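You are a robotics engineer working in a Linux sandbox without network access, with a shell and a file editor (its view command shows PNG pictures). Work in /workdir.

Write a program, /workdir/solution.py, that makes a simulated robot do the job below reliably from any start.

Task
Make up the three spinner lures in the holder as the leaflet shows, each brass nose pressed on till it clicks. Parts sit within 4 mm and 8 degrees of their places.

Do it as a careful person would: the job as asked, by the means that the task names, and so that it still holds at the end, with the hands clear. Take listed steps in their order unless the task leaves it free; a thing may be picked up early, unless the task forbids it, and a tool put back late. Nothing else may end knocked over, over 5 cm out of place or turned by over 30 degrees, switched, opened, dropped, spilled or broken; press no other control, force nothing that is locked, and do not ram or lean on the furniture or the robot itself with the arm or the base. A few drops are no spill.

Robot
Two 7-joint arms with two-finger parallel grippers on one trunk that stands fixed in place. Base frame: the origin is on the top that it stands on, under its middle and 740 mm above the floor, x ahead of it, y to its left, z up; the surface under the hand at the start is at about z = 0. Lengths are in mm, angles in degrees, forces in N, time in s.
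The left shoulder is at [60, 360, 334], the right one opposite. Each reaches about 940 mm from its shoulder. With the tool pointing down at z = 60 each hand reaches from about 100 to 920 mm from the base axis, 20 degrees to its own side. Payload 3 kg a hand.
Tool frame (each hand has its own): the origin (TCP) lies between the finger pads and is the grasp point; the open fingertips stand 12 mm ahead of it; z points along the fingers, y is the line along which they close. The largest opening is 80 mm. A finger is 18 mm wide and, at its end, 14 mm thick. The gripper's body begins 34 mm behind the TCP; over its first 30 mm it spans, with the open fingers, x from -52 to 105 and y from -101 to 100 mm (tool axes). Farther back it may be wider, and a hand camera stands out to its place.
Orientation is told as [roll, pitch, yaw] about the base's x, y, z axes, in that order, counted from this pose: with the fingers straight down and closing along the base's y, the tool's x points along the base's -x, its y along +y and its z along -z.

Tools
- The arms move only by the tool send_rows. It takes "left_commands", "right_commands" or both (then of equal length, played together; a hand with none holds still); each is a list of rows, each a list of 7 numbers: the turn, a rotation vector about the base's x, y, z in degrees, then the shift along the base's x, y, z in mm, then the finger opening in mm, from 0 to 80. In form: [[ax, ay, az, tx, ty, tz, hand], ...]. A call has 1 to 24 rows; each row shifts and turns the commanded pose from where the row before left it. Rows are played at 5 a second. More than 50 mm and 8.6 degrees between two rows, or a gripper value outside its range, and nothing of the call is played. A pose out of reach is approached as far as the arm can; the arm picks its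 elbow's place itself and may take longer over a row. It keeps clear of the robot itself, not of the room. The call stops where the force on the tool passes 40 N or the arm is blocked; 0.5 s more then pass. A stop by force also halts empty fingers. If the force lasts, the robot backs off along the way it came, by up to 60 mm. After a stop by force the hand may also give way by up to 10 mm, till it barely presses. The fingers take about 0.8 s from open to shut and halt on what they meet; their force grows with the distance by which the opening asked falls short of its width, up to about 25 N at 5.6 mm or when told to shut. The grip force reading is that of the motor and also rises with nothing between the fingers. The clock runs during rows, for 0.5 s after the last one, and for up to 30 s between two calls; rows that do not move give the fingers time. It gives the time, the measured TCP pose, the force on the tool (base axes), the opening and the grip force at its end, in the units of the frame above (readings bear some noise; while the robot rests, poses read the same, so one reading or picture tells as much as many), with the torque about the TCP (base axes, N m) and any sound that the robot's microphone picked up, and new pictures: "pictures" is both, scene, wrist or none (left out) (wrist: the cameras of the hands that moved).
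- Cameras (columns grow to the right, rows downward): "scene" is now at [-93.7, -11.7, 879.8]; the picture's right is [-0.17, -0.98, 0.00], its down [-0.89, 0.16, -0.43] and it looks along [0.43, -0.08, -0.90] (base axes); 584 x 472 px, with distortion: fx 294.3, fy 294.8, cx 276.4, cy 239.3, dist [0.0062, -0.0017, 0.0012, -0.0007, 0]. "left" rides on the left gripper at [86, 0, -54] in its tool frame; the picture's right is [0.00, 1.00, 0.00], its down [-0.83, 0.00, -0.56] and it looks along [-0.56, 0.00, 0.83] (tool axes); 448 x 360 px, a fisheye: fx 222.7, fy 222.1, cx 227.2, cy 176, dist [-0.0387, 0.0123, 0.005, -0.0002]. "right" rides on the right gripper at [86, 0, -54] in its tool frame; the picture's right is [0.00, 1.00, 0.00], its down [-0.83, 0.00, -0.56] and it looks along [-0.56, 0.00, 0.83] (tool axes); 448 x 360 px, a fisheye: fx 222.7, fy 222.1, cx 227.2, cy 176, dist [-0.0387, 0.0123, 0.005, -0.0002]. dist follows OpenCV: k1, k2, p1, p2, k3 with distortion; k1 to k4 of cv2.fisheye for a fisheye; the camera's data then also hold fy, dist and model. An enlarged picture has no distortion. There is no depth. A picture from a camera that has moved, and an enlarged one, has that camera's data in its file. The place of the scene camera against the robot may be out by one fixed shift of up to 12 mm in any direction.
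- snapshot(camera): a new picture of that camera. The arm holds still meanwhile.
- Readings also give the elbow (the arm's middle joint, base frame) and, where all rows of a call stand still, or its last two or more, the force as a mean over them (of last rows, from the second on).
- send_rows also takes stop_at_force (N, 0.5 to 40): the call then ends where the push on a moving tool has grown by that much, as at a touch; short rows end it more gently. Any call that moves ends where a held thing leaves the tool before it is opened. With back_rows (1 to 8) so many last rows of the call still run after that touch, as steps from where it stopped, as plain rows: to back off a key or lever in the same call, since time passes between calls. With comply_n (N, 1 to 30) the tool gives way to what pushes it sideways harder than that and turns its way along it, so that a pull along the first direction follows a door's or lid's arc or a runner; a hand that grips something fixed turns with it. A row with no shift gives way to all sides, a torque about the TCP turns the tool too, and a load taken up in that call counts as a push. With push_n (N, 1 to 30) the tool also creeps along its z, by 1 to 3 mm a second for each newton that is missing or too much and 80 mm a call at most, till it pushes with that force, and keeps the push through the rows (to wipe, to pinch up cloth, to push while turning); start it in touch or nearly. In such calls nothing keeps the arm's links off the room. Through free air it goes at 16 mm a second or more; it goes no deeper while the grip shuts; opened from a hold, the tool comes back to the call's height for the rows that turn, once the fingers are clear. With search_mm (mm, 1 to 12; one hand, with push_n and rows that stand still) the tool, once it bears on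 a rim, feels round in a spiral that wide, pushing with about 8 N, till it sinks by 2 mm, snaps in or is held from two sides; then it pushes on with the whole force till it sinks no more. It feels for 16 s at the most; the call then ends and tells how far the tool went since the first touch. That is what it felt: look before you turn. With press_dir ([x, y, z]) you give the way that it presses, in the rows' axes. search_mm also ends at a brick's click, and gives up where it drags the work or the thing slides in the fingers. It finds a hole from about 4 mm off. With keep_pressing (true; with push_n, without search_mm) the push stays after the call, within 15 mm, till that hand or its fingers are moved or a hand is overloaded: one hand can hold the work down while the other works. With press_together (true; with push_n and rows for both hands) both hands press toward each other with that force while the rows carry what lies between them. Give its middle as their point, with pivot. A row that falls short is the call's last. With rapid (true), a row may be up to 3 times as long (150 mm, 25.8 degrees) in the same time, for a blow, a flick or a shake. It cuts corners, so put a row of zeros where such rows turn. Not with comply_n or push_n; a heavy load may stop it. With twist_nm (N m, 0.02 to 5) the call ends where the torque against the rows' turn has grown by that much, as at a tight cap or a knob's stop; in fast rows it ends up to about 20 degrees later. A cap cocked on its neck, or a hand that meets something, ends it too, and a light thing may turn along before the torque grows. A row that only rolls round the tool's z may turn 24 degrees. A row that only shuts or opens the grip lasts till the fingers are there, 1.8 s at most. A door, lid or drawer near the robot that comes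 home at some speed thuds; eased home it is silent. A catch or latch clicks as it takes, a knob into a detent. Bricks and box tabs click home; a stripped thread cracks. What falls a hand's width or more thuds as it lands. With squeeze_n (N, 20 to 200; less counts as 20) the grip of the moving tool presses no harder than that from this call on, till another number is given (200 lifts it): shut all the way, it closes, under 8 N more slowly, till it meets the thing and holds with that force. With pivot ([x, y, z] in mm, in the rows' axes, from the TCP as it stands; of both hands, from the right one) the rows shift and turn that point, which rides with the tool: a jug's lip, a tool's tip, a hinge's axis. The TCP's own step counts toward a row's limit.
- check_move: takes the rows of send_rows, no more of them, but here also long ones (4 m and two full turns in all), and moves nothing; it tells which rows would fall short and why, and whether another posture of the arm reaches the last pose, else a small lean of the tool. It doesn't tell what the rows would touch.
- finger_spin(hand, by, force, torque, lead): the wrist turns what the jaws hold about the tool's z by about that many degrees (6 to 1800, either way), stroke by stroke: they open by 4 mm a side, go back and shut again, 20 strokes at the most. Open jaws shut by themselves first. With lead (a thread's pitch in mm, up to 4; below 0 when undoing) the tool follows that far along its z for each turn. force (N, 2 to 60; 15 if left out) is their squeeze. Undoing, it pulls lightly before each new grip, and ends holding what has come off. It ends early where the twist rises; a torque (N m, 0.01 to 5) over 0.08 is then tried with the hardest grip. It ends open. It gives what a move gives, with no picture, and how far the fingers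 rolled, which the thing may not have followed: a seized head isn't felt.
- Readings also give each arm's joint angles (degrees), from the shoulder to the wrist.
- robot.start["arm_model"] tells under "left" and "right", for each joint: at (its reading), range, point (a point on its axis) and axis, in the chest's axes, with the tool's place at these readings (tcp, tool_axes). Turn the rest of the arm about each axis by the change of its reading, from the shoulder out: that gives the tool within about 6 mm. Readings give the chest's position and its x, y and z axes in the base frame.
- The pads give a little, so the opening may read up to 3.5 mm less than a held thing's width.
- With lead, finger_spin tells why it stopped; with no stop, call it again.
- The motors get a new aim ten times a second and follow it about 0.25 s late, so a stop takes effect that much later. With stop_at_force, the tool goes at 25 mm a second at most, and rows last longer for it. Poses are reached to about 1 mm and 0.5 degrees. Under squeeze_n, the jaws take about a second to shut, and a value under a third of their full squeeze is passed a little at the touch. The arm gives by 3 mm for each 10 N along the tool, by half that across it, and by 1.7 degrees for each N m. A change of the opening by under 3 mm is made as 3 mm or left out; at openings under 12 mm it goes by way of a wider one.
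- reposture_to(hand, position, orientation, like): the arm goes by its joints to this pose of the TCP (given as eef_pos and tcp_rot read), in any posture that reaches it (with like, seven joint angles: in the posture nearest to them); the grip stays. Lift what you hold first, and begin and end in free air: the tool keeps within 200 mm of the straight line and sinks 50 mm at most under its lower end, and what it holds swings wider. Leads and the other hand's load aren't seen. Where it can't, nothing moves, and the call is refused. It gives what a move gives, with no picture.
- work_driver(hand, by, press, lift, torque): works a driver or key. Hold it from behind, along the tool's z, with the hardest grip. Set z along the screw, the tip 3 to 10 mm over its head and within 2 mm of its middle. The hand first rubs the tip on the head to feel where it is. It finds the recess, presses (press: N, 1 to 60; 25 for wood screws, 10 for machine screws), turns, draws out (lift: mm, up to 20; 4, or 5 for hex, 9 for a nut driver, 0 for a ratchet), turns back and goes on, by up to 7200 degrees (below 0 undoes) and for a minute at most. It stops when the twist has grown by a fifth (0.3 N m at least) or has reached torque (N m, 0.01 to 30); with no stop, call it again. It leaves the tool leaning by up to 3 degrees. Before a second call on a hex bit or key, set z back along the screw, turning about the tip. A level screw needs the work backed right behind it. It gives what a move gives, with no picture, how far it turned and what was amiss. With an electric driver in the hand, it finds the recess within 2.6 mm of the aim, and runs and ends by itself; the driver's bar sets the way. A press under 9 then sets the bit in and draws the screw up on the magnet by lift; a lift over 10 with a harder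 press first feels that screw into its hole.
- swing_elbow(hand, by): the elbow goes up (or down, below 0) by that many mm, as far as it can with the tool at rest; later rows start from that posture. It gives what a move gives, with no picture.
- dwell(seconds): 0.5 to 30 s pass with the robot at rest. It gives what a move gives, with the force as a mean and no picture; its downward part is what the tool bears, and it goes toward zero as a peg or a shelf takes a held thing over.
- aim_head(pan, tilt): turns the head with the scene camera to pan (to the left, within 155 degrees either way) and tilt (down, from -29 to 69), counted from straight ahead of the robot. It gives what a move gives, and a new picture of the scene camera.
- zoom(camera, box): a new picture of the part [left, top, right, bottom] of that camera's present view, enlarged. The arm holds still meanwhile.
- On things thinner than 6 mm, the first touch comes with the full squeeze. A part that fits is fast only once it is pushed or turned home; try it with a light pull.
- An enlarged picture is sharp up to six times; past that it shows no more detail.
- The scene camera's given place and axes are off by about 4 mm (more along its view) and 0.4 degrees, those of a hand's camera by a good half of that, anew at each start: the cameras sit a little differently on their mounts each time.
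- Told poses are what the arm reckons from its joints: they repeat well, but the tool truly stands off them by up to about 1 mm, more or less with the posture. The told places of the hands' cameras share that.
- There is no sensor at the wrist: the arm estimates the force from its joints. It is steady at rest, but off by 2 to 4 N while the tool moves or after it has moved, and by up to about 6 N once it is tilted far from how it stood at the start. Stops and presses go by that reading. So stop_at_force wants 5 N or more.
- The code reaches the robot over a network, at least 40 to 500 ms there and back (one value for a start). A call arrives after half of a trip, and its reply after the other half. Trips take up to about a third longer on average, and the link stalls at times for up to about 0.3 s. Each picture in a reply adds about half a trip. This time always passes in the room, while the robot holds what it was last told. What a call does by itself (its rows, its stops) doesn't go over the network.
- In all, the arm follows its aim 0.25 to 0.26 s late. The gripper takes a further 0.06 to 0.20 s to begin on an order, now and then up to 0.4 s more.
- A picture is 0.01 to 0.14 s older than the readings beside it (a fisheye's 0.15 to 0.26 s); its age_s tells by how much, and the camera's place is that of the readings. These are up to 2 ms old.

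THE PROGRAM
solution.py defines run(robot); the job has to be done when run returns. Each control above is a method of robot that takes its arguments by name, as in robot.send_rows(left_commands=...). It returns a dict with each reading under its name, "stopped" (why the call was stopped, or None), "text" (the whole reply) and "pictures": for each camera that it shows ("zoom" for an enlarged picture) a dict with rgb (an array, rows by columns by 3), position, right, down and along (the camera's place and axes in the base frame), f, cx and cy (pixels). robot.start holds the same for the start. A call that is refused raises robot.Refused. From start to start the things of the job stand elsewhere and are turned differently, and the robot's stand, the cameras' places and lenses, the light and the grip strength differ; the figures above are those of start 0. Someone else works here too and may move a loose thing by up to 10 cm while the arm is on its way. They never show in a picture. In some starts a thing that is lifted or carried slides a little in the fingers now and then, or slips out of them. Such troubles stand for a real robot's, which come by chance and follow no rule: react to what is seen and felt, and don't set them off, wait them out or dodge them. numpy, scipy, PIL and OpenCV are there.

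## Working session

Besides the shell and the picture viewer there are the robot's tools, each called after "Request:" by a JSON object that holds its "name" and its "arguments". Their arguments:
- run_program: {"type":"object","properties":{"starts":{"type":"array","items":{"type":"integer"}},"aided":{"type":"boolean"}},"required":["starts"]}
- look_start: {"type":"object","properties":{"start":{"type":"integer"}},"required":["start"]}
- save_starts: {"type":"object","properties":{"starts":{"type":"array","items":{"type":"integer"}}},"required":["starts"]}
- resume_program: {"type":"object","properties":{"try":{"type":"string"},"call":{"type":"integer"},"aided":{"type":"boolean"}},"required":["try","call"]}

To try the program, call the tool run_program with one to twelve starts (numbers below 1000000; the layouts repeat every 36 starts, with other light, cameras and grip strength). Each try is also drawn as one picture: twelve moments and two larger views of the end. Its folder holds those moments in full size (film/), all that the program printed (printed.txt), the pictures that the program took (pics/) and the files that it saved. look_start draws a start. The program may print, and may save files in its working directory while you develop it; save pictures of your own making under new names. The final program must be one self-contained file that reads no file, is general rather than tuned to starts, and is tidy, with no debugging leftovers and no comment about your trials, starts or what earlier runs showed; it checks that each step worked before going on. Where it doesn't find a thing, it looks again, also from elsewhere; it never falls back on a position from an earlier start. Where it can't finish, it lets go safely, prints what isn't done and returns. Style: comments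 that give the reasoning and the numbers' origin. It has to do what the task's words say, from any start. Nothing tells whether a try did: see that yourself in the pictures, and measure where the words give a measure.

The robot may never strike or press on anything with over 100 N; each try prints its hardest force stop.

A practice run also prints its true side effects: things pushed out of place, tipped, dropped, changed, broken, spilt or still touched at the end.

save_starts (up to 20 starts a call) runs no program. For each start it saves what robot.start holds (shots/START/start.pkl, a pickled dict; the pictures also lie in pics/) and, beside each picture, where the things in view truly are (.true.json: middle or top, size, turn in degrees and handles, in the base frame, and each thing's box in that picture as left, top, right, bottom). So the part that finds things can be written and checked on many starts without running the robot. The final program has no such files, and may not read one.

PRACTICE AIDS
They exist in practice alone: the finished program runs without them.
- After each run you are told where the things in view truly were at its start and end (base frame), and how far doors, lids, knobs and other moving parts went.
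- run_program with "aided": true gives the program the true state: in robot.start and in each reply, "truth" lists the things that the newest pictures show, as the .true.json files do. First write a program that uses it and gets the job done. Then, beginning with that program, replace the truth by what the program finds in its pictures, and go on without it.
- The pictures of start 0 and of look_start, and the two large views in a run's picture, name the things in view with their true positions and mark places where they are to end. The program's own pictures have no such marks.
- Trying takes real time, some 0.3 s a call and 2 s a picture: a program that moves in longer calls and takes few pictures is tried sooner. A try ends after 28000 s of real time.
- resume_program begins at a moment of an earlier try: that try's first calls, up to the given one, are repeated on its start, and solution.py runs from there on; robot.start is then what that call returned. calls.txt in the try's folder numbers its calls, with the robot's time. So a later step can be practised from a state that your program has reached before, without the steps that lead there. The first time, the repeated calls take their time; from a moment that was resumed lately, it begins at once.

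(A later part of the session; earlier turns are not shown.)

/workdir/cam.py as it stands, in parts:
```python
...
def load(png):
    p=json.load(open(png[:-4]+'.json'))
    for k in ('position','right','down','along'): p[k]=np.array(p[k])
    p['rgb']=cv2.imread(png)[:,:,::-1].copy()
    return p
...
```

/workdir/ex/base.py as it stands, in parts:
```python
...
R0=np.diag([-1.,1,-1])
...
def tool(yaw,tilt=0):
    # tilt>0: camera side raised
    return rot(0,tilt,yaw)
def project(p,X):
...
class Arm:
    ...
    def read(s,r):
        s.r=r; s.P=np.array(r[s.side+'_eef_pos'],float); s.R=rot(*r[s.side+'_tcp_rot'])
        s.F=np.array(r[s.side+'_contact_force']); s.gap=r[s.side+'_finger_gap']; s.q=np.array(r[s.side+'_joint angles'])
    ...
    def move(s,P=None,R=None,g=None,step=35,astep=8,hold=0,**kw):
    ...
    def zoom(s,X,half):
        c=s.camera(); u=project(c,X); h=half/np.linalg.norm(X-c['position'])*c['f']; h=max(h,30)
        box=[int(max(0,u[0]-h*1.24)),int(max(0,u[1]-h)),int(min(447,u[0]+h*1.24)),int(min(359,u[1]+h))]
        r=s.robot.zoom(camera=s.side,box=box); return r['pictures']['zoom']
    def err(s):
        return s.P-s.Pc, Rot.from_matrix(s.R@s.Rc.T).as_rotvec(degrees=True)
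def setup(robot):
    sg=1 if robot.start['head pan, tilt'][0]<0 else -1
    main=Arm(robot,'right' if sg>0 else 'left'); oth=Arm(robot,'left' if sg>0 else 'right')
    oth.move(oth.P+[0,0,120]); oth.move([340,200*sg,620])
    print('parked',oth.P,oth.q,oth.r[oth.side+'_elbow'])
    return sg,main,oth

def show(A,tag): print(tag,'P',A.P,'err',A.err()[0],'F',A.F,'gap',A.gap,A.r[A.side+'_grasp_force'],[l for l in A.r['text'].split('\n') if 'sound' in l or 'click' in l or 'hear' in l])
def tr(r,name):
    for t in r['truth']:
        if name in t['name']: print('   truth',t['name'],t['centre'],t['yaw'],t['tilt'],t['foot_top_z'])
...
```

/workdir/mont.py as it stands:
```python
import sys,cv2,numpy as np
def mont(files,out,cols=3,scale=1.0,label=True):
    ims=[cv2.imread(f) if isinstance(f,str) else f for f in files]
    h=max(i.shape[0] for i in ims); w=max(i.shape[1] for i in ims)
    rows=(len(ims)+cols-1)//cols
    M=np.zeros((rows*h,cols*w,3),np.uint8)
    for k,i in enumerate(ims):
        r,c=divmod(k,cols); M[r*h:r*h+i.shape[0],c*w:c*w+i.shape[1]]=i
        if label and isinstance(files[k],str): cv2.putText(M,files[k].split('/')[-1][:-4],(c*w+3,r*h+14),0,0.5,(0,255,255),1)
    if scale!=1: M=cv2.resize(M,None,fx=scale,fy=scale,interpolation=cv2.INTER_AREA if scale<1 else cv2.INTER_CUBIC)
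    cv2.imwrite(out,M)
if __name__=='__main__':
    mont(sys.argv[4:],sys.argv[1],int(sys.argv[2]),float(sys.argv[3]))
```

View /workdir/v/m.png

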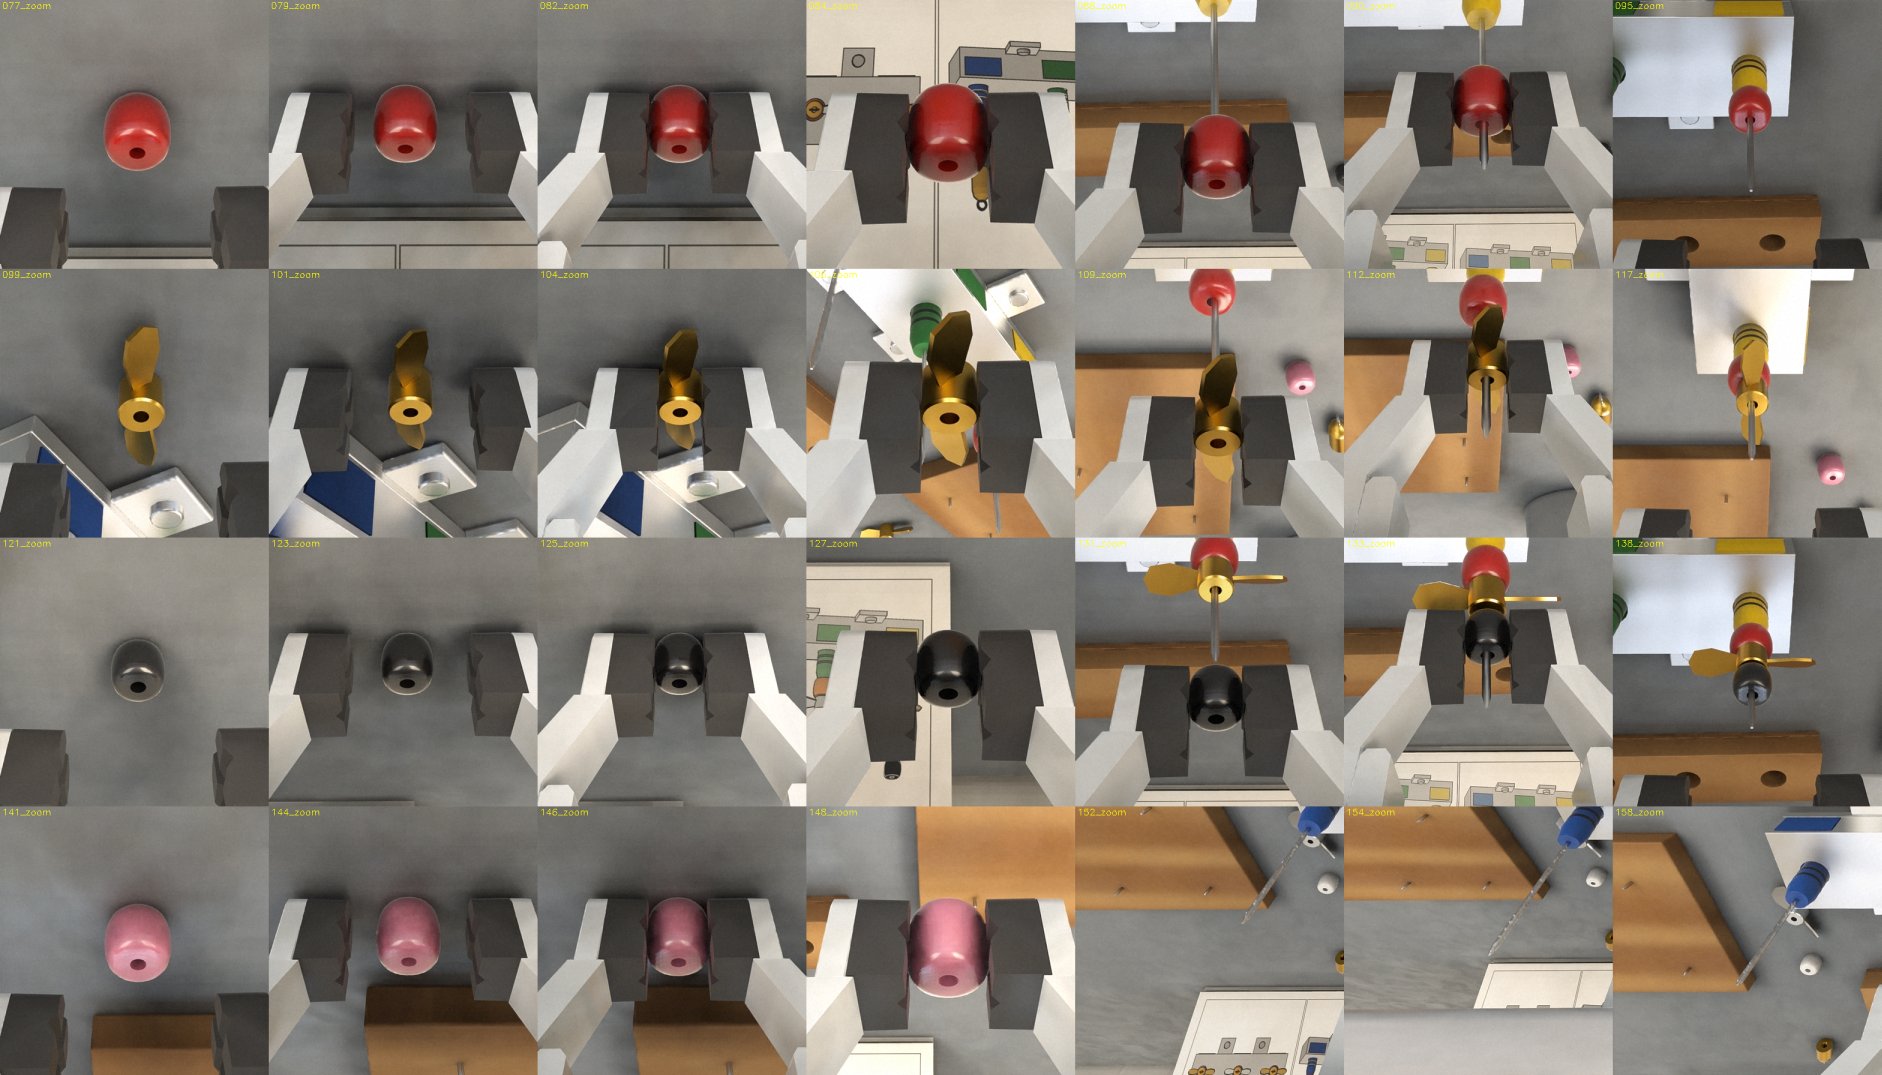

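```bash
cd /workdir; cat > ex/e6.py <<'E'
def zs(robot,cam,X,h):
    u=project(cam,X)
    box=[float(max(0,u[0]-h*1.237)),float(max(0,u[1]-h)),float(min(583,u[0]+h*1.237)),float(min(471,u[1]+h))]
    return robot.zoom(camera='scene',box=box)['pictures']['zoom']
def run(robot):
    sg,A,B=setup(robot)
    A.move(A.P+[0,0,100]); A.move([330,-620*sg,480],tool(-30*sg))
    n=np.array([1,sg,0])/2**.5; w=np.array([1,-sg,0])/2**.5
    r=robot.aim_head(pan=-20*sg,tilt=62); cam=r['pictures']['scene']
    T={}
    L=[t for t in r['truth']+robot.start['truth'] if t['name']=='leaflet']
    zs(robot,cam,np.array(L[0]['centre']) if L else n*430+w*430+[0,0,130],cam['f']*0.27)
    for a in (0,240):
        for b in (50,300,550,800):
            u=project(cam,n*a+w*b); h=cam['f']*0.17
            r=robot.zoom(camera='scene',box=[float(max(0,u[0]-h*1.237)),float(max(0,u[1]-h)),float(min(583,u[0]+h*1.237)),float(min(471,u[1]+h))])
            for t in r['truth']: T[(t['name'],tuple(t['centre']))]=t
    json.dump(list(T.values()),open('truth.json','w'))
E
cat ex/base.py ex/e6.py > solution.py
```

```text
(no output)
```

Request:
{"name": "run_program", "arguments": {"starts": [36,37,38,39,40,41], "aided": true}}

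```text
start 36: the program ran to its end; ended at 9 s after 14 calls; force stops 0; side effects: none; picture: runs/010_start36/film.png
truly, at the start (base frame, mm): yellow lure body middle [454.0, -154.0, 49.0], turned -44.0 degrees; big red bead middle [602.0, -190.0, 7.0], turned 43.0 degrees; gold propeller middle [315.0, 41.0, 5.0], turned 32.0 degrees; small black bead middle [359.0, -1.0, 6.0], turned 41.0 degrees; green lure body middle [380.0, -81.0, 49.0], turned -44.0 degrees; big orange bead middle [103.0, -70.0, 7.0], turned 78.0 degrees; silver propeller middle [441.0, -252.0, 5.0], turned -116.0 degrees; small white bead middle [477.0, -222.0, 6.0], turned 151.0 degrees; blue lure body middle [417.0, -117.0, 49.0], turned -44.0 degrees; big pink bead middle [202.0, -143.0, 7.0], turned -101.0 degrees; gold propeller middle [361.0, -307.0, 5.0], turned 105.0 degrees; brass nose middle [569.0, -155.0, 7.0], turned 32.0 degrees; brass nose middle [147.0, -130.0, 7.0], turned -33.0 degrees; brass nose middle [695.0, -426.0, 7.0], turned 179.0 degrees; leaflet middle [640.0, -13.0, 133.0], turned -45.0 degrees; lure body rack middle [417.0, -117.0, 9.0], turned -44.0 degrees
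truly, at the end (base frame, mm): yellow lure body middle [454.0, -154.0, 49.0], turned -44.0 degrees; big red bead middle [602.0, -190.0, 7.0], turned 43.0 degrees; gold propeller middle [315.0, 41.0, 5.0], turned 32.0 degrees; small black bead middle [359.0, -1.0, 6.0], turned 41.0 degrees; green lure body middle [380.0, -81.0, 49.0], turned -44.0 degrees; silver propeller middle [441.0, -252.0, 5.0], turned -116.0 degrees; small white bead middle [477.0, -222.0, 6.0], turned 151.0 degrees; blue lure body middle [417.0, -117.0, 49.0], turned -44.0 degrees; big pink bead middle [202.0, -143.0, 7.0], turned -101.0 degrees; gold propeller middle [361.0, -307.0, 5.0], turned 105.0 degrees; brass nose middle [569.0, -155.0, 7.0], turned 32.0 degrees; brass nose middle [147.0, -130.0, 7.0], turned -33.0 degrees; brass nose middle [695.0, -426.0, 7.0], turned 179.0 degrees
parked [339.1 200.9 620.2] [ 22.  -35.    4.4 108.6   2.7 106.2  26.2] [-47.9, 397.0, 640.0]

start 37: the program ran to its end; ended at 11 s after 14 calls; force stops 0; side effects: none; picture: runs/010_start37/film.png
truly, at the start (base frame, mm): yellow lure body middle [494.0, -199.0, 49.0], turned -45.0 degrees; big red bead middle [455.0, -351.0, 19.0], turned -17.0 degrees; gold propeller middle [105.0, -2.0, 5.0], turned 46.0 degrees; green lure body middle [420.0, -126.0, 49.0], turned -45.0 degrees; big orange bead middle [179.0, -91.0, 19.0], turned -21.0 degrees; silver propeller middle [444.0, -41.0, 5.0], turned -109.0 degrees; small white bead middle [653.0, -256.0, 6.0], turned 120.0 degrees; blue lure body middle [457.0, -163.0, 49.0], turned -45.0 degrees; big pink bead middle [486.0, -424.0, 19.0], turned -138.0 degrees; gold propeller middle [369.0, 1.0, 5.0], turned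 -176.0 degrees; brass nose middle [601.0, -193.0, 7.0], turned 84.0 degrees; brass nose middle [237.0, 32.0, 6.0], turned 65.0 degrees; brass nose middle [566.0, -208.0, 7.0], turned 24.0 degrees; leaflet middle [668.0, -30.0, 133.0], turned -47.0 degrees; bead board middle [466.0, -393.0, 9.0], turned -77.0 degrees; lure body rack middle [457.0, -163.0, 9.0], turned -45.0 degrees
truly, at the end (base frame, mm): yellow lure body middle [494.0, -199.0, 49.0], turned -45.0 degrees; big red bead middle [455.0, -351.0, 19.0], turned -17.0 degrees; gold propeller middle [105.0, -2.0, 5.0], turned 46.0 degrees; green lure body middle [420.0, -126.0, 49.0], turned -45.0 degrees; big orange bead middle [179.0, -91.0, 19.0], turned -21.0 degrees; silver propeller middle [444.0, -41.0, 5.0], turned -109.0 degrees; small white bead middle [653.0, -256.0, 6.0], turned 120.0 degrees; blue lure body middle [457.0, -163.0, 49.0], turned -45.0 degrees; big pink bead middle [486.0, -424.0, 19.0], turned -138.0 degrees; gold propeller middle [369.0, 1.0, 5.0], turned -176.0 degrees; small yellow bead middle [281.0, 68.0, 6.0], turned 34.0 degrees; brass nose middle [601.0, -193.0, 7.0], turned 84.0 degrees; brass nose middle [237.0, 32.0, 6.0], turned 65.0 degrees; brass nose middle [566.0, -208.0, 7.0], turned 24.0 degrees
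parked [339.7 200.1 619.5] [ 38.  -35.   -4.8 108.7  -2.8 106.   33.3] [-24.8, 435.9, 640.1]

start 38: the program ran to its end; ended at 11 s after 14 calls; force stops 0; side effects: none; picture: runs/010_start38/film.png
truly, at the start (base frame, mm): yellow lure body middle [410.0, 89.0, 49.0], turned -103.0 degrees; big red bead middle [262.0, -62.0, 7.0], turned 144.0 degrees; gold propeller middle [559.0, 182.0, 5.0], turned 55.0 degrees; small black bead middle [569.0, 129.0, 6.0], turned -139.0 degrees; green lure body middle [433.0, 190.0, 49.0], turned -103.0 degrees; big orange bead middle [421.0, 412.0, 7.0], turned -176.0 degrees; silver propeller middle [361.0, -55.0, 5.0], turned 77.0 degrees; small white bead middle [195.0, 266.0, 6.0], turned 169.0 degrees; blue lure body middle [422.0, 140.0, 49.0], turned -103.0 degrees; big pink bead middle [305.0, -42.0, 7.0], turned 86.0 degrees; gold propeller middle [410.0, 334.0, 5.0], turned -21.0 degrees; small yellow bead middle [615.0, 455.0, 6.0], turned -115.0 degrees; brass nose middle [371.0, 7.0, 7.0], turned 29.0 degrees; brass nose middle [543.0, 493.0, 7.0], turned -69.0 degrees; brass nose middle [480.0, 45.0, 7.0], turned -105.0 degrees; leaflet middle [621.0, -10.0, 133.0], turned -131.0 degrees
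truly, at the end (base frame, mm): yellow lure body middle [410.0, 89.0, 49.0], turned -103.0 degrees; big red bead middle [262.0, -62.0, 7.0], turned 144.0 degrees; gold propeller middle [559.0, 182.0, 5.0], turned 55.0 degrees; small black bead middle [569.0, 129.0, 6.0], turned -139.0 degrees; green lure body middle [433.0, 190.0, 49.0], turned -103.0 degrees; big orange bead middle [421.0, 412.0, 7.0], turned -176.0 degrees; silver propeller middle [361.0, -55.0, 5.0], turned 77.0 degrees; small white bead middle [195.0, 266.0, 6.0], turned 169.0 degrees; blue lure body middle [422.0, 140.0, 49.0], turned -103.0 degrees; big pink bead middle [305.0, -42.0, 7.0], turned 86.0 degrees; gold propeller middle [410.0, 334.0, 5.0], turned -21.0 degrees; small yellow bead middle [615.0, 455.0, 6.0], turned -115.0 degrees; brass nose middle [371.0, 7.0, 7.0], turned 29.0 degrees; brass nose middle [543.0, 493.0, 7.0], turned -69.0 degrees; brass nose middle [480.0, 45.0, 7.0], turned -105.0 degrees
parked [ 339.4 -200.3  620.1] [ 20.4 -35.1   5.4 108.6   3.2 106.1  25.6] [-50.1, -393.0, 640.1]

start 39: the program ran to its end; ended at 11 s after 14 calls; force stops 0; side effects: none; picture: runs/010_start39/film.png
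truly, at the start (base frame, mm): yellow lure body middle [477.0, -181.0, 49.0], turned -46.0 degrees; big red bead middle [557.0, -218.0, 7.0], turned 47.0 degrees; gold propeller middle [211.0, 140.0, 5.0], turned -19.0 degrees; small black bead middle [70.0, -128.0, 6.0], turned 121.0 degrees; green lure body middle [405.0, -106.0, 49.0], turned -46.0 degrees; big orange bead middle [326.0, 22.0, 7.0], turned -94.0 degrees; silver propeller middle [454.0, -467.0, 17.0], turned 178.0 degrees; small white bead middle [596.0, -249.0, 6.0], turned 115.0 degrees; blue lure body middle [441.0, -144.0, 49.0], turned -46.0 degrees; big pink bead middle [687.0, -339.0, 7.0], turned 70.0 degrees; gold propeller middle [492.0, -116.0, 5.0], turned 122.0 degrees; small yellow bead middle [252.0, -229.0, 6.0], turned 18.0 degrees; brass nose middle [493.0, -524.0, 19.0], turned 62.0 degrees; brass nose middle [371.0, -186.0, 6.0], turned -51.0 degrees; brass nose middle [330.0, -283.0, 7.0], turned 106.0 degrees; leaflet middle [645.0, -57.0, 133.0], turned -49.0 degrees
truly, at the end (base frame, mm): yellow lure body middle [477.0, -181.0, 49.0], turned -46.0 degrees; big red bead middle [557.0, -218.0, 7.0], turned 47.0 degrees; gold propeller middle [211.0, 140.0, 5.0], turned -19.0 degrees; green lure body middle [405.0, -106.0, 49.0], turned -46.0 degrees; big orange bead middle [326.0, 22.0, 7.0], turned -94.0 degrees; silver propeller middle [454.0, -467.0, 17.0], turned 178.0 degrees; small white bead middle [596.0, -249.0, 6.0], turned 115.0 degrees; blue lure body middle [441.0, -144.0, 49.0], turned -46.0 degrees; big pink bead middle [687.0, -339.0, 7.0], turned 70.0 degrees; gold propeller middle [492.0, -116.0, 5.0], turned 122.0 degrees; small yellow bead middle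 [252.0, -229.0, 6.0], turned 18.0 degrees; brass nose middle [493.0, -524.0, 19.0], turned 62.0 degrees; brass nose middle [371.0, -186.0, 6.0], turned -51.0 degrees; brass nose middle [330.0, -283.0, 7.0], turned 106.0 degrees
parked [339.2 199.8 620.5] [ 32.9 -34.7  -1.7 108.5  -1.1 106.1  31.2] [-32.9, 423.2, 641.0]

start 40: the program ran to its end; ended at 10 s after 14 calls; force stops 0; side effects: none; picture: runs/010_start40/film.png
truly, at the start (base frame, mm): yellow lure body middle [389.0, 100.0, 49.0], turned -118.0 degrees; big red bead middle [288.0, -80.0, 7.0], turned 177.0 degrees; gold propeller middle [504.0, 112.0, 5.0], turned 170.0 degrees; small black bead middle [356.0, 393.0, 6.0], turned 94.0 degrees; green lure body middle [438.0, 192.0, 49.0], turned -118.0 degrees; big orange bead middle [535.0, 326.0, 19.0], turned -72.0 degrees; silver propeller middle [285.0, 84.0, 11.0], turned 169.0 degrees; blue lure body middle [414.0, 146.0, 49.0], turned -118.0 degrees; big pink bead middle [264.0, 253.0, 7.0], turned -159.0 degrees; gold propeller middle [598.0, 274.0, 17.0], turned 0.0 degrees; small yellow bead middle [512.0, 472.0, 6.0], turned 106.0 degrees; brass nose middle [255.0, 139.0, 7.0], turned -14.0 degrees; brass nose middle [555.0, 182.0, 19.0], turned 65.0 degrees; brass nose middle [319.0, -7.0, 7.0], turned -104.0 degrees; leaflet middle [584.0, -34.0, 133.0], turned -127.0 degrees; lure body rack middle [414.0, 146.0, 9.0], turned -118.0 degrees
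truly, at the end (base frame, mm): yellow lure body middle [389.0, 100.0, 49.0], turned -118.0 degrees; big red bead middle [288.0, -80.0, 7.0], turned 177.0 degrees; gold propeller middle [504.0, 112.0, 5.0], turned 170.0 degrees; small black bead middle [356.0, 393.0, 6.0], turned 94.0 degrees; green lure body middle [438.0, 192.0, 49.0], turned -118.0 degrees; big orange bead middle [535.0, 326.0, 19.0], turned -72.0 degrees; silver propeller middle [285.0, 84.0, 11.0], turned 169.0 degrees; blue lure body middle [414.0, 146.0, 49.0], turned -118.0 degrees; big pink bead middle [264.0, 253.0, 7.0], turned -159.0 degrees; gold propeller middle [598.0, 274.0, 17.0], turned 0.0 degrees; small yellow bead middle [512.0, 472.0, 6.0], turned 106.0 degrees; brass nose middle [255.0, 139.0, 7.0], turned -14.0 degrees; brass nose middle [555.0, 182.0, 19.0], turned 65.0 degrees; brass nose middle [319.0, -7.0, 7.0], turned -104.0 degrees
parked [ 339.4 -200.2  619.7] [ 27.1 -34.8   1.5 108.6   0.9 106.   28.5] [-41.2, -409.2, 641.0]

start 41: the simulator could not run this start; take another
```

```bash
cd /workdir; ls runs/010_start37/pics; python3 mont.py v/m.png 3 1 $(for s in 36 37 38 39 40; do ls runs/010_start$s/pics/*_zoom.png | head -1; done) runs/010_start37/pics/00[1-9]_scene.png
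```

```text
000_left.json
000_left.png
000_right.json
000_right.png
000_scene.json
000_scene.png
006_scene.json
006_scene.png
007_zoom.json
007_zoom.png
008_zoom.json
008_zoom.png
009_zoom.json
009_zoom.png
010_zoom.json
010_zoom.png
011_zoom.json
011_zoom.png
012_zoom.json
012_zoom.png
013_zoom.json
013_zoom.png
014_zoom.json
014_zoom.png
015_zoom.json
015_zoom.png
```

View /workdir/v/m.png

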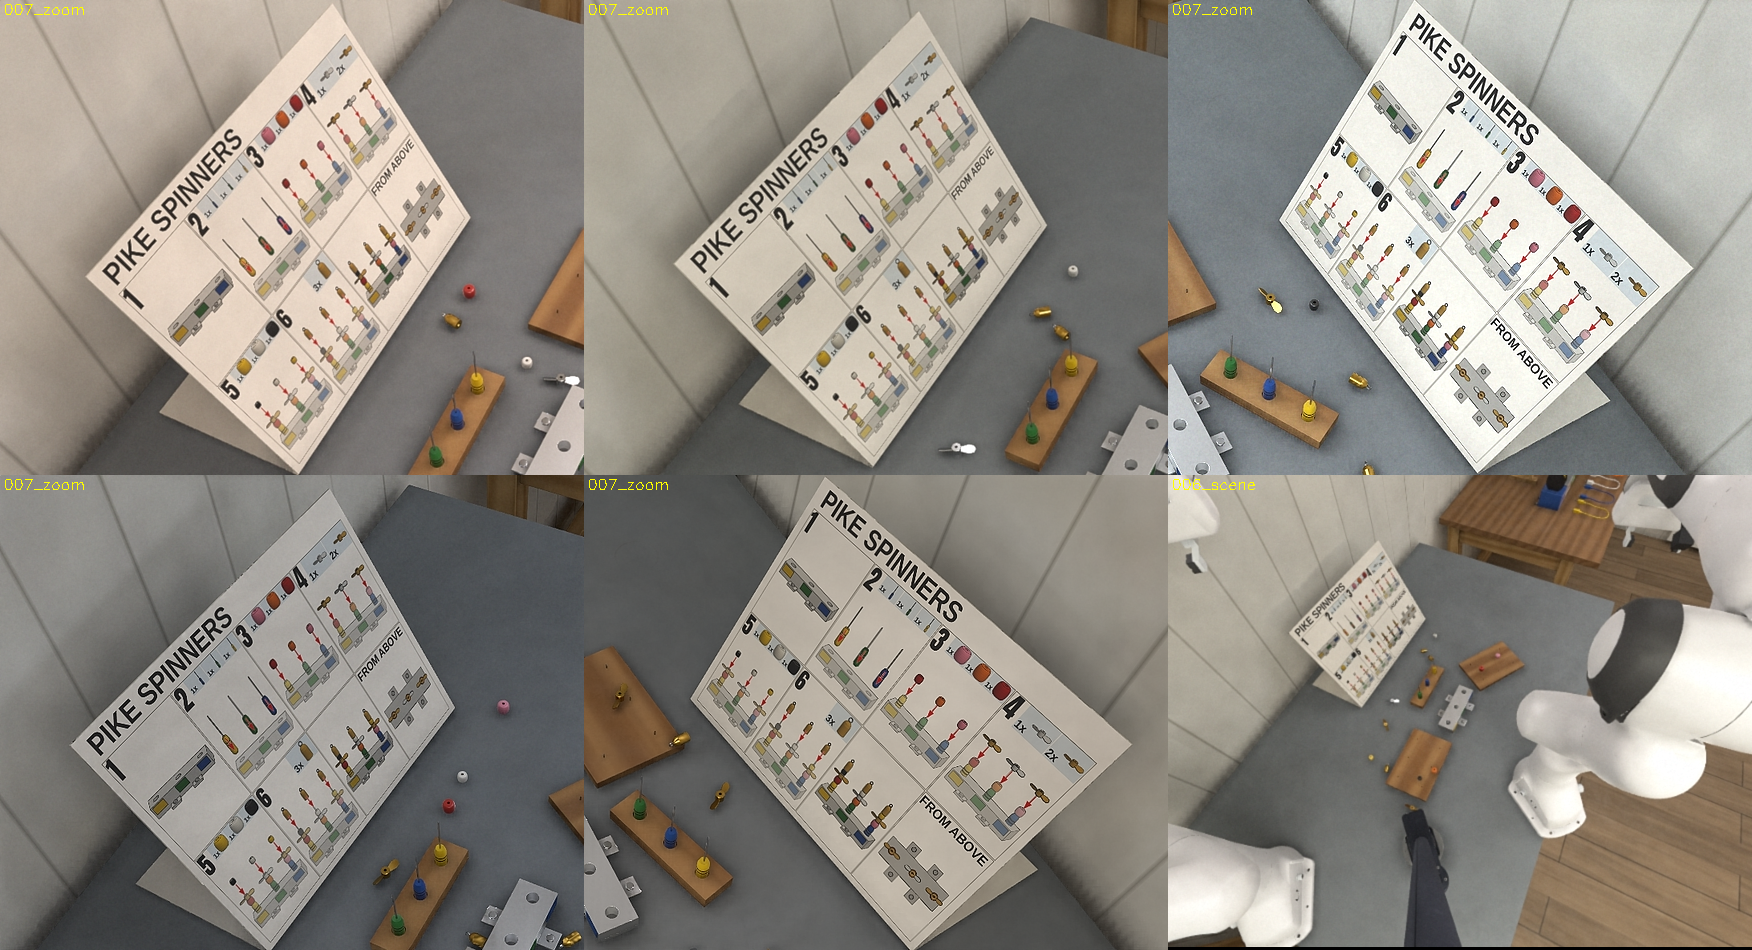

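```bash
cd /workdir; cat >> ex/base.py <<'E'
class Kin:
    def __init__(s,start,side):
        m=start['arm_model'][side]; C=np.array(start['chest axes']).T; o=np.array(start['chest position'])
        s.at=np.array(m['at']); s.lim=np.array(m['range']); s.pt=np.array(m['point'])@C.T+o; s.ax=np.array(m['axis'])@C.T
        s.ax/=np.linalg.norm(s.ax,axis=1)[:,None]
        s.tcp=C@m['tcp']+o; s.R=C@np.array(m['tool_axes']).T
    def fk(s,q):
        R=np.eye(3); t=np.zeros(3); pts=[]; axs=[]
        for p,a,d in zip(s.pt,s.ax,np.radians(q-s.at)):
            pts.append(R@p+t); axs.append(R@a)
            r=cv2.Rodrigues(a*d)[0]; t=R@(p-r@p)+t; R=R@r
        return R@s.tcp+t,R@s.R,np.array(pts),np.array(axs)
    def ik(s,P,R,q):
        q=np.array(q,float)
        for i in range(60):
            p,r,pts,axs=s.fk(q); e=np.r_[P-p,300*cv2.Rodrigues(R@r.T)[0][:,0]]
            if np.linalg.norm(e)<.3: return q
            J=np.vstack([np.cross(axs,p-pts).T,300*axs.T]); e*=min(1,100/np.linalg.norm(e))
            q=q+np.degrees(J.T@np.linalg.solve(J@J.T+100*np.eye(6),e)); q=np.clip(q,s.lim[:,0]+2,s.lim[:,1]-2)
        return None
E
cat > ex/e7.py <<'E'
def run(robot):
    A=Arm(robot,'right'); B=Arm(robot,'left')
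    print(robot.start.keys())
    A.move(A.P+up*200,g=30)
    K=Kin(pickle.load(open('/workdir/shots/0/start.pkl','rb')),'right')
    q=np.array([-50,0,0,110,0,70,0.]); P,R,_,_=K.fk(q); print(P)
    r=robot.reposture_to(hand='right',position=P.tolist(),orientation=Rot.from_matrix(R@R0).as_euler('xyz',degrees=True).tolist(),like=q.tolist()); print(r['text'])
    A=B
    H=np.array([345.9,-219.65,0])
    A.move([350,100,350],tool(-45),g=20); show(A,'a'); print(A.q)
    # tilt test on the free table
    for t in (45,55,62,68,-20,-26,-32):
        R=tool(-45 if t<0 else 135,t); X=np.array([300,130,0.]) if t<0 else np.array([230,-170,0.])
        if t==45:
            A.move([350,-100,300],tool(45));A.move([300,-170,250],tool(135))
        if t==-20:
            A.move([300,-170,250],tool(135)); A.move([350,-100,300],tool(45)); A.move([300,130,250],tool(-45))
        if t>0: X=np.array([130,130,0.]); R=tool(45,t)
        A.move(X+up*200,R); print(A.q); A.move(X+up*60); r=A.move(X+up*8,step=3,stop_at_force=5,pictures='scene'); show(A,f'tilt {t} expect {12*np.cos(np.radians(t))+9*abs(np.sin(np.radians(t))):.1f}'); print(A.q)
        A.move(X+up*200)
E
python3 - <<'E'
exec(open('/workdir/ex/base.py').read())
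st=pickle.load(open('/workdir/shots/0/start.pkl','rb'))
K=Kin(st,'left')
print(K.fk(np.array([24.7,-35,2.9,108.7,1.8,106,27.6]))[0], 'told 338.8 200 619.9')
for P,R in (([300,130,15],tool(-45,-25)),([250,100,15],tool(45,60)),([250,100,15],tool(135,60)),([250,100,15],tool(-135,60)),([250,100,15],tool(-45,60)),([303,-177,110],tool(-135,-30)),([303,-177,110],tool(45,-30)),([389,-262,110],tool(-135,-30)),([389,-262,110],tool(45,-30))):
    for q7 in (-150,-60,30,100):
        q=K.ik(np.array(P,float),R,[50,20,0,110,0,50,q7])
        if q is not None: print(P,q); break
    else: print(P,None)
E
```

```text
[338.81 200.26 620.14] told 338.8 200 619.9
[300, 130, 15] None
[250, 100, 15] [ 36.3   28.37  -6.07 148.64  74.82  63.57   2.61]
[250, 100, 15] [  78.79   25.55  -11.42  169.32 -161.54   71.75   10.64]
[250, 100, 15] [ 89.08  30.81 -11.82 143.42 -50.65  58.93 -10.05]
[250, 100, 15] [ 70.52  39.69 -18.32 123.85  15.63  80.08  -7.38]
[303, -177, 110] [  51.25   26.01   10.63  121.15   47.11   33.98 -114.41]
[303, -177, 110] [111.56  42.02 -43.2  107.74   1.31  54.19 117.  ]
[389, -262, 110] [  51.91   41.79    6.36   93.65   37.08   44.74 -105.35]
[389, -262, 110] [ 91.99  56.25 -33.77  75.67   0.24  66.07 113.32]
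```

```bash
cd /workdir; cat > ex/e7.py <<'E'
def run(robot):
    A=Arm(robot,'right')
    A.move(A.P+up*120,g=14)
    for t in (45,55,62,68,-20,-26,-32):
        R=tool(-45,t); X=n*-60+w*(650 if t>0 else 800)
        A.move(X+up*200,R); A.move(X+up*70); r=A.move(X+up*8,step=3,stop_at_force=5); show(A,f'tilt {t} expect {12*np.cos(np.radians(t))+9*abs(np.sin(np.radians(t))):.1f}'); print(A.q)
        A.move(X+up*200)
    # nose at (695,-427), eye toward 179
    X=np.array([694.5,-427,0]); R=tool(179-360,55); a=np.array([-1,0.017,0])
    A.move([550,-450,300],tool(-45)); A.move([600,-430,300],tool(-110)); A.move([650,-430,250],tool(-179,20)); A.move(X+up*150,R,g=30); show(A,'above'); print(A.q)
    A.move(X+up*60,hold=2); A.zoom(X+up*7,25)
    g=X+a*-1.0
    A.move(g+a*3+up*15.5,step=8,hold=2); show(A,'down'); A.zoom(X+up*7,25)
    A.move(g=0,hold=4); show(A,'grip'); A.zoom(X+up*7,25)
    A.move(A.P+up*150,hold=2); show(A,'lift'); A.zoom(A.P-up*7,25); A.move(hold=1)
E
cat ex/base.py ex/e7.py > solution.py; grep -n "" runs/009_start0/calls.txt | sed -n '100,112p'; grep -c "" runs/009_start0/calls.txt; ls runs/009_start0/pics | grep -E "13[4-9]|14[0-3]"
```

```text
100:100 133.4 s zoom
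101:101 135.5 s send_rows
102:102 135.8 s zoom
103:103 137.8 s send_rows
104:104 138.1 s zoom
105:105 140.1 s send_rows
106:106 141.4 s send_rows
107:107 141.7 s zoom
108:108 144.1 s send_rows
109:109 144.4 s zoom
110:110 145.4 s send_rows
111:111 147.2 s send_rows
112:112 148.3 s send_rows
131
137_right.json
137_right.png
138_zoom.json
138_zoom.png
141_zoom.json
141_zoom.png
```

Request:
{"name": "resume_program", "arguments": {"try": "009_start0", "call": 113, "aided": true}}

```text
start 0: the program ran to its end; ended at 241 s after 43 calls; force stops 0; side effects: sp nose2 is still touched; picture: runs/011_start0/film.png
truly, at the start (base frame, mm): yellow lure body middle [454.0, -154.0, 49.0], turned -44.0 degrees; big red bead middle [602.0, -190.0, 7.0], turned 43.0 degrees; gold propeller middle [315.0, 41.0, 5.0], turned 32.0 degrees; small black bead middle [359.0, -1.0, 6.0], turned 41.0 degrees; green lure body middle [380.0, -81.0, 49.0], turned -44.0 degrees; big orange bead middle [103.0, -70.0, 7.0], turned 78.0 degrees; silver propeller middle [441.0, -252.0, 5.0], turned -116.0 degrees; small white bead middle [477.0, -222.0, 6.0], turned 151.0 degrees; blue lure body middle [417.0, -118.0, 49.0], turned -44.0 degrees; big pink bead middle [202.0, -143.0, 7.0], turned -101.0 degrees; gold propeller middle [361.0, -307.0, 5.0], turned 105.0 degrees; brass nose middle [569.0, -155.0, 7.0], turned 32.0 degrees; brass nose middle [147.0, -130.0, 7.0], turned -33.0 degrees; brass nose middle [695.0, -427.0, 7.0], turned 179.0 degrees; leaflet middle [640.0, -13.0, 133.0], turned -45.0 degrees; bead board middle [548.0, -350.0, 9.0], turned -45.0 degrees
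truly, at the end (base frame, mm): yellow lure body middle [304.0, -177.0, 51.0], turned -43.0 degrees; gold propeller middle [315.0, 41.0, 5.0], turned 32.0 degrees; green lure body middle [346.0, -220.0, 51.0], turned -38.0 degrees; big orange bead middle [103.0, -70.0, 7.0], turned 78.0 degrees; blue lure body middle [389.0, -262.0, 51.0], turned -44.0 degrees; big pink bead middle [202.0, -143.0, 7.0], turned -101.0 degrees; small yellow bead middle [47.0, -69.0, 6.0], turned 79.0 degrees; brass nose middle [147.0, -130.0, 7.0], turned -33.0 degrees; brass nose middle [692.0, -428.0, 160.0], turned 115.0 degrees; bead board middle [547.0, -350.0, 9.0], turned -45.0 degrees; leaflet middle [640.0, -13.0, 133.0], turned -45.0 degrees; lure body rack middle [417.0, -118.0, 9.0], turned -44.0 degrees
ged by as much as was asked; the commanded pose now lies on the row's line, as far along as the tool got
tilt 45 expect 14.8 P [ 416.7 -501.5   14.7] err [0. 0. 0.] F [-0.6  1.1  1.6] gap 14.2 0.0 []
[-43.5  35.   15.5 125.3   4.2  64.3  14.3]
STOP stopped in row 20 (right hand): the force on the tool changed by as much as was asked; the commanded pose now lies on the row's line, as far along as the tool got
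tilt 55 expect 14.3 P [ 417.2 -501.6   15.9] err [0. 0. 0.] F [-0.7  0.4  1.1] gap 14.2 0.0 []
[-42.7  40.3  14.2 117.7   5.3  75.9  13.8]
STOP stopped in row 17 (right hand): the force on the tool changed by as much as was asked; the commanded pose now lies on the row's line, as far along as the tool got
tilt 62 expect 13.6 P [ 417.3 -503.    24.4] err [0. 0. 0.] F [-0.7  1.6  2.3] gap 14.2 0.0 []
[-42.2  43.8  13.1 112.1   6.7  85.1  13.4]
STOP stopped in row 15 (right hand): the force on the tool changed by as much as was asked; the commanded pose now lies on the row's line, as far along as the tool got
tilt 68 expect 12.8 P [ 417.2 -501.1   31.1] err [0. 0. 0.] F [-1.1  0.2  0.7] gap 14.2 0.0 []
[-41.4  46.7  12.3 107.7   7.6  92.5  13.2]
STOP stopped in row 21 (right hand): the force on the tool changed by as much as was asked; the commanded pose now lies on the row's line, as far along as the tool got
tilt -20 expect 14.4 P [ 522.7 -607.8   14.1] err [0. 0. 0.] F [ 0.5  0.4 -1.7] gap 14.2 0.1 []
[-10.2  36.6 -25.3 132.3 -58.8 -10.7  76.3]
STOP stopped in row 21 (right hand): the force on the tool changed by as much as was asked; the commanded pose now lies on the row's line, as far along as the tool got
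tilt -26 expect 14.7 P [ 522.8 -608.3   14.3] err [0. 0. 0.] F [ 0.  -0.6 -0.3] gap 14.2 0.2 []
[ -63.2   37.8   28.   126.8 -116.1   19.   114.1]
STOP stopped in row 20 (right hand): the force on the tool changed by as much as was asked; the commanded pose now lies on the row's line, as far along as the tool got
tilt -32 expect 14.9 P [ 523.6 -608.    15. ] err [0. 0. 0.] F [ 0.2 -0.3 -1.5] gap 14.2 0.0 []
[ -83.2   47.7   48.1  130.6 -127.5   35.4  113. ]
above P [ 691.8 -426.7  153.6] err [-2.7  0.3  3.6] F [ 0.   0.  -0.8] gap 30.0 0.0 []
[ 71.   77.3 -76.7 126.8 144.6  50.3  91.5]
down P [ 690.4 -427.7   19.9] err [-2.1  -0.73  4.4 ] F [ 1.5 -1.6  4.2] gap 30.0 0.1 []
grip P [ 689.9 -427.6   19.9] err [-2.6  -0.63  4.4 ] F [ 2.2 -1.3  3.7] gap 12.5 24.5 []
lift P [ 687.  -428.   173.2] err [-2.9 -0.4  3.3] F [-1.1 -0.4 -1.6] gap 12.5 24.9 []
```

```bash
cd /workdir; tail -2 runs/011_start0/calls.txt; python3 mont.py v/m.png 4 1 $(ls runs/011_start0/pics/*_zoom.png | tail -4); cat > ex/ik2.py <<'E'
def solve(K,P,R,seed,pref=None,iters=80):
    q=np.array(seed,float); mid=K.lim.mean(1); half=(K.lim[:,1]-K.lim[:,0])/2
    for i in range(iters):
        p,r,pts,axs=K.fk(q); e=np.r_[P-p,300*cv2.Rodrigues(R@r.T)[0][:,0]]; ne=np.linalg.norm(e)
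        J=np.vstack([np.cross(axs,p-pts).T,300*axs.T]); e*=min(1,100/max(ne,1e-9))
        Ji=J.T@np.linalg.inv(J@J.T+25*np.eye(6))
        m=np.minimum(q-K.lim[:,0],K.lim[:,1]-q)
        g=-np.sign(q-mid)*np.clip(25-m,0,25)*0.6; g[2]-=q[2]*0.1
        dq=np.degrees(Ji@e)+(np.eye(7)-Ji@J)@g*(i<iters-10)
        q=np.clip(q+dq,K.lim[:,0],K.lim[:,1])
    return q if ne<.5 else None
def best(K,P,R):
    out=[]
    az=np.degrees(np.arctan2(P[1]-K.pt[0][1],P[0]-K.pt[0][0]))*K.ax[0][2]
    for q7 in (-170,-90,-10,70):
        q=solve(K,np.array(P,float),R,[az,20,0,120,0,50,q7])
        if q is not None: out.append((np.minimum(q-K.lim[:,0],K.lim[:,1]-q).min()-abs(q[2])*.1,q))
    return max(out,key=lambda o:o[0])[1] if out else None
E
python3 - <<'E'
exec(open('/workdir/ex/base.py').read()); exec(open('/workdir/ex/ik2.py').read())
st=pickle.load(open('/workdir/shots/0/start.pkl','rb'))
for side in ('right','left'):
  K=Kin(st,side)
  for X in ([303,-177,110],[389,-262,110]):
    for yaw in range(-180,180,45): print(side,X,yaw,best(K,X,tool(yaw,-40)))
E
```

```text
155 240.1 s zoom
156 241.3 s send_rows
right [303, -177, 110] -180 [  27.92    6.31   -0.08  149.21   19.78   62.51 -167.42]
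right [303, -177, 110] -135 [  38.19    8.34    0.88  145.83   -4.3    65.74 -182.73]
right [303, -177, 110] -90 [  44.37    4.22    4.85  152.61  -29.6    59.32 -197.11]
right [303, -177, 110] -45 [  56.51   -4.06   -4.88  164.98  -63.62   45.88 -206.81]
right [303, -177, 110] 0 [  22.58  -10.09   18.82  171.23 -119.2    25.71 -202.56]
right [303, -177, 110] 45 [  95.02  -44.19  -98.23  171.57 -157.24   25.23   96.46]
right [303, -177, 110] 90 [ 117.04  -39.55 -121.96  154.16 -146.07  -11.91   46.54]
right [303, -177, 110] 135 [  21.7    -0.91    0.02  160.52   49.45   50.98 -155.7 ]
right [389, -262, 110] -180 [  12.6    12.79    0.    138.95    8.7    67.8  -173.61]
right [389, -262, 110] -135 [  17.07   12.01    6.11  140.4   -16.28   66.61 -189.76]
right [389, -262, 110] -90 [  22.1     5.46    7.96  151.44  -43.65   55.17 -204.05]
right [389, -262, 110] -45 [ 92.57  32.61 -40.35 146.87 127.65 -24.   -28.35]
right [389, -262, 110] 0 [  11.51   -3.82    4.67  163.52 -150.84   21.02 -194.81]
right [389, -262, 110] 45 [  16.93   -4.23   -1.14  164.77  131.2    24.55 -157.16]
right [389, -262, 110] 90 [   4.64   -0.71    0.05  160.95   71.88   42.38 -150.02]
right [389, -262, 110] 135 [   4.18    7.47   -0.08  148.08   34.77   58.46 -158.5 ]
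left [303, -177, 110] -180 [  56.32   37.31    0.01   99.17   34.24   71.93 -142.92]
left [303, -177, 110] -135 [  58.48   26.84    0.18  119.64   64.53   43.69 -129.05]
left [303, -177, 110] -90 [  68.05   24.71    0.52  123.17  113.01   14.63 -130.59]
left [303, -177, 110] -45 [  99.29   33.48  -36.81  113.9  -142.7    -2.15 -188.12]
left [303, -177, 110] 0 [129.82  46.63 -57.54 126.4   -5.84  19.36  89.71]
left [303, -177, 110] 45 [128.43  64.06 -63.79 102.29  21.83  64.24 104.83]
left [303, -177, 110] 90 [  59.62   48.17   14.24   79.5   -21.41   93.2  -190.46]
left [303, -177, 110] 135 [  61.08   47.66    1.03   78.89   10.11   92.11 -166.13]
left [389, -262, 110] -180 [  53.39   61.67    0.05   55.69   31.04   89.31 -134.47]
left [389, -262, 110] -135 [  54.95   42.77    0.13   92.58   53.99   51.36 -117.65]
left [389, -262, 110] -90 [  63.94   37.85    0.41  103.71   85.12   16.07 -105.34]
left [389, -262, 110] -45 [ 84.    43.28 -31.51 105.44 -67.09  -7.45  91.62]
left [389, -262, 110] 0 [ 95.75  45.66 -33.16 100.53 -31.14  30.23  99.7 ]
left [389, -262, 110] 45 [101.01  67.55 -49.23  69.07   8.83  73.66 110.08]
left [389, -262, 110] 90 None
left [389, -262, 110] 135 None
```

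View /workdir/v/m.png

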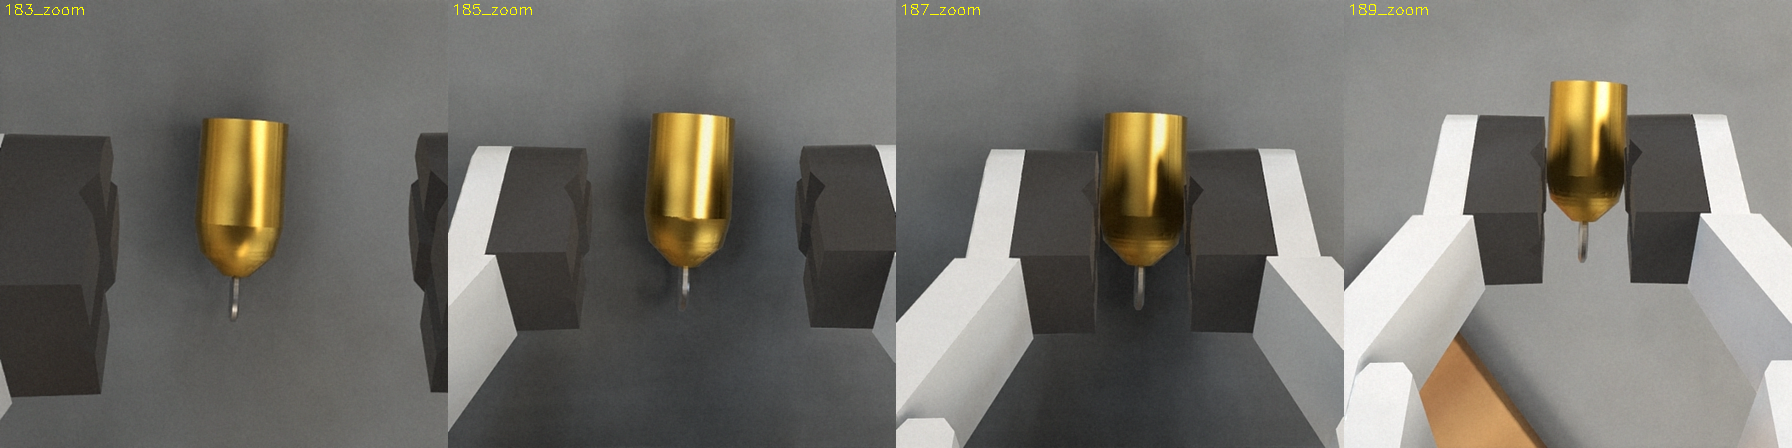

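```bash
cd /workdir; cat > ex/e8.py <<'E'
def rep(A,P,R,q):
    r=A.robot.reposture_to(hand=A.side,position=[float(v) for v in P],orientation=Rot.from_matrix(R@R0).as_euler('xyz',degrees=True).tolist(),like=[float(v) for v in q])
    A.read(r); A.Pc=np.array(P,float); A.Rc=R; print('rep',r['t'],r['stopped'],A.err(),A.q,q)
def run(robot):
    A=Arm(robot,'right'); A.g=0
    K=Kin(pickle.load(open('/workdir/shots/0/start.pkl','rb')),'right')
    A.move(A.P+up*150)
    h=np.array([303.3,-177.2,0]); yaw=-150; R=tool(yaw,-35); d=np.array([np.cos(np.radians(yaw)),np.sin(np.radians(yaw)),0])
    T=h-12.9*d+up*18.5
    rep(A,T+up*220,R,best(K,T+up*220,R)); print(A.r['text'])
    A.move(T+up*102,hold=2); show(A,'over'); A.zoom(h+up*100,22)
    r=A.move(T+up*80,step=2,stop_at_force=6); show(A,'in'); A.zoom(h+up*95,22); print(r['text'])
    A.move(g=30,hold=3); r=A.move(A.P+up*30,hold=2,pictures='wrist'); tr(r,'nose');  A.zoom(h+up*90,30)
    A.move(A.P+up*80)
    R=tool(-135); rep(A,h+up*220,R,best(K,h+up*220,R)); A.move(h+up*140,g=0,hold=2); A.zoom(h+up*95,25)
    r=A.move(h+up*115,step=2,stop_at_force=5); show(A,'touch'); 
    for i in range(10):
        r=A.move(A.Pc-up*1,hold=2); show(A,'press'); print([l for l in r['text'].split('\n') if l not in A0(r)])
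    r=A.move(h+up*140,hold=2,pictures='wrist'); tr(r,'nose'); A.zoom(h+up*95,25)
def A0(r): return [l for l in r['text'].split('\n') if l.startswith(('left','right','chest','head','t:'))]
E
cat ex/base.py ex/ik2.py ex/e8.py > solution.py
```

```text
(no output)
```

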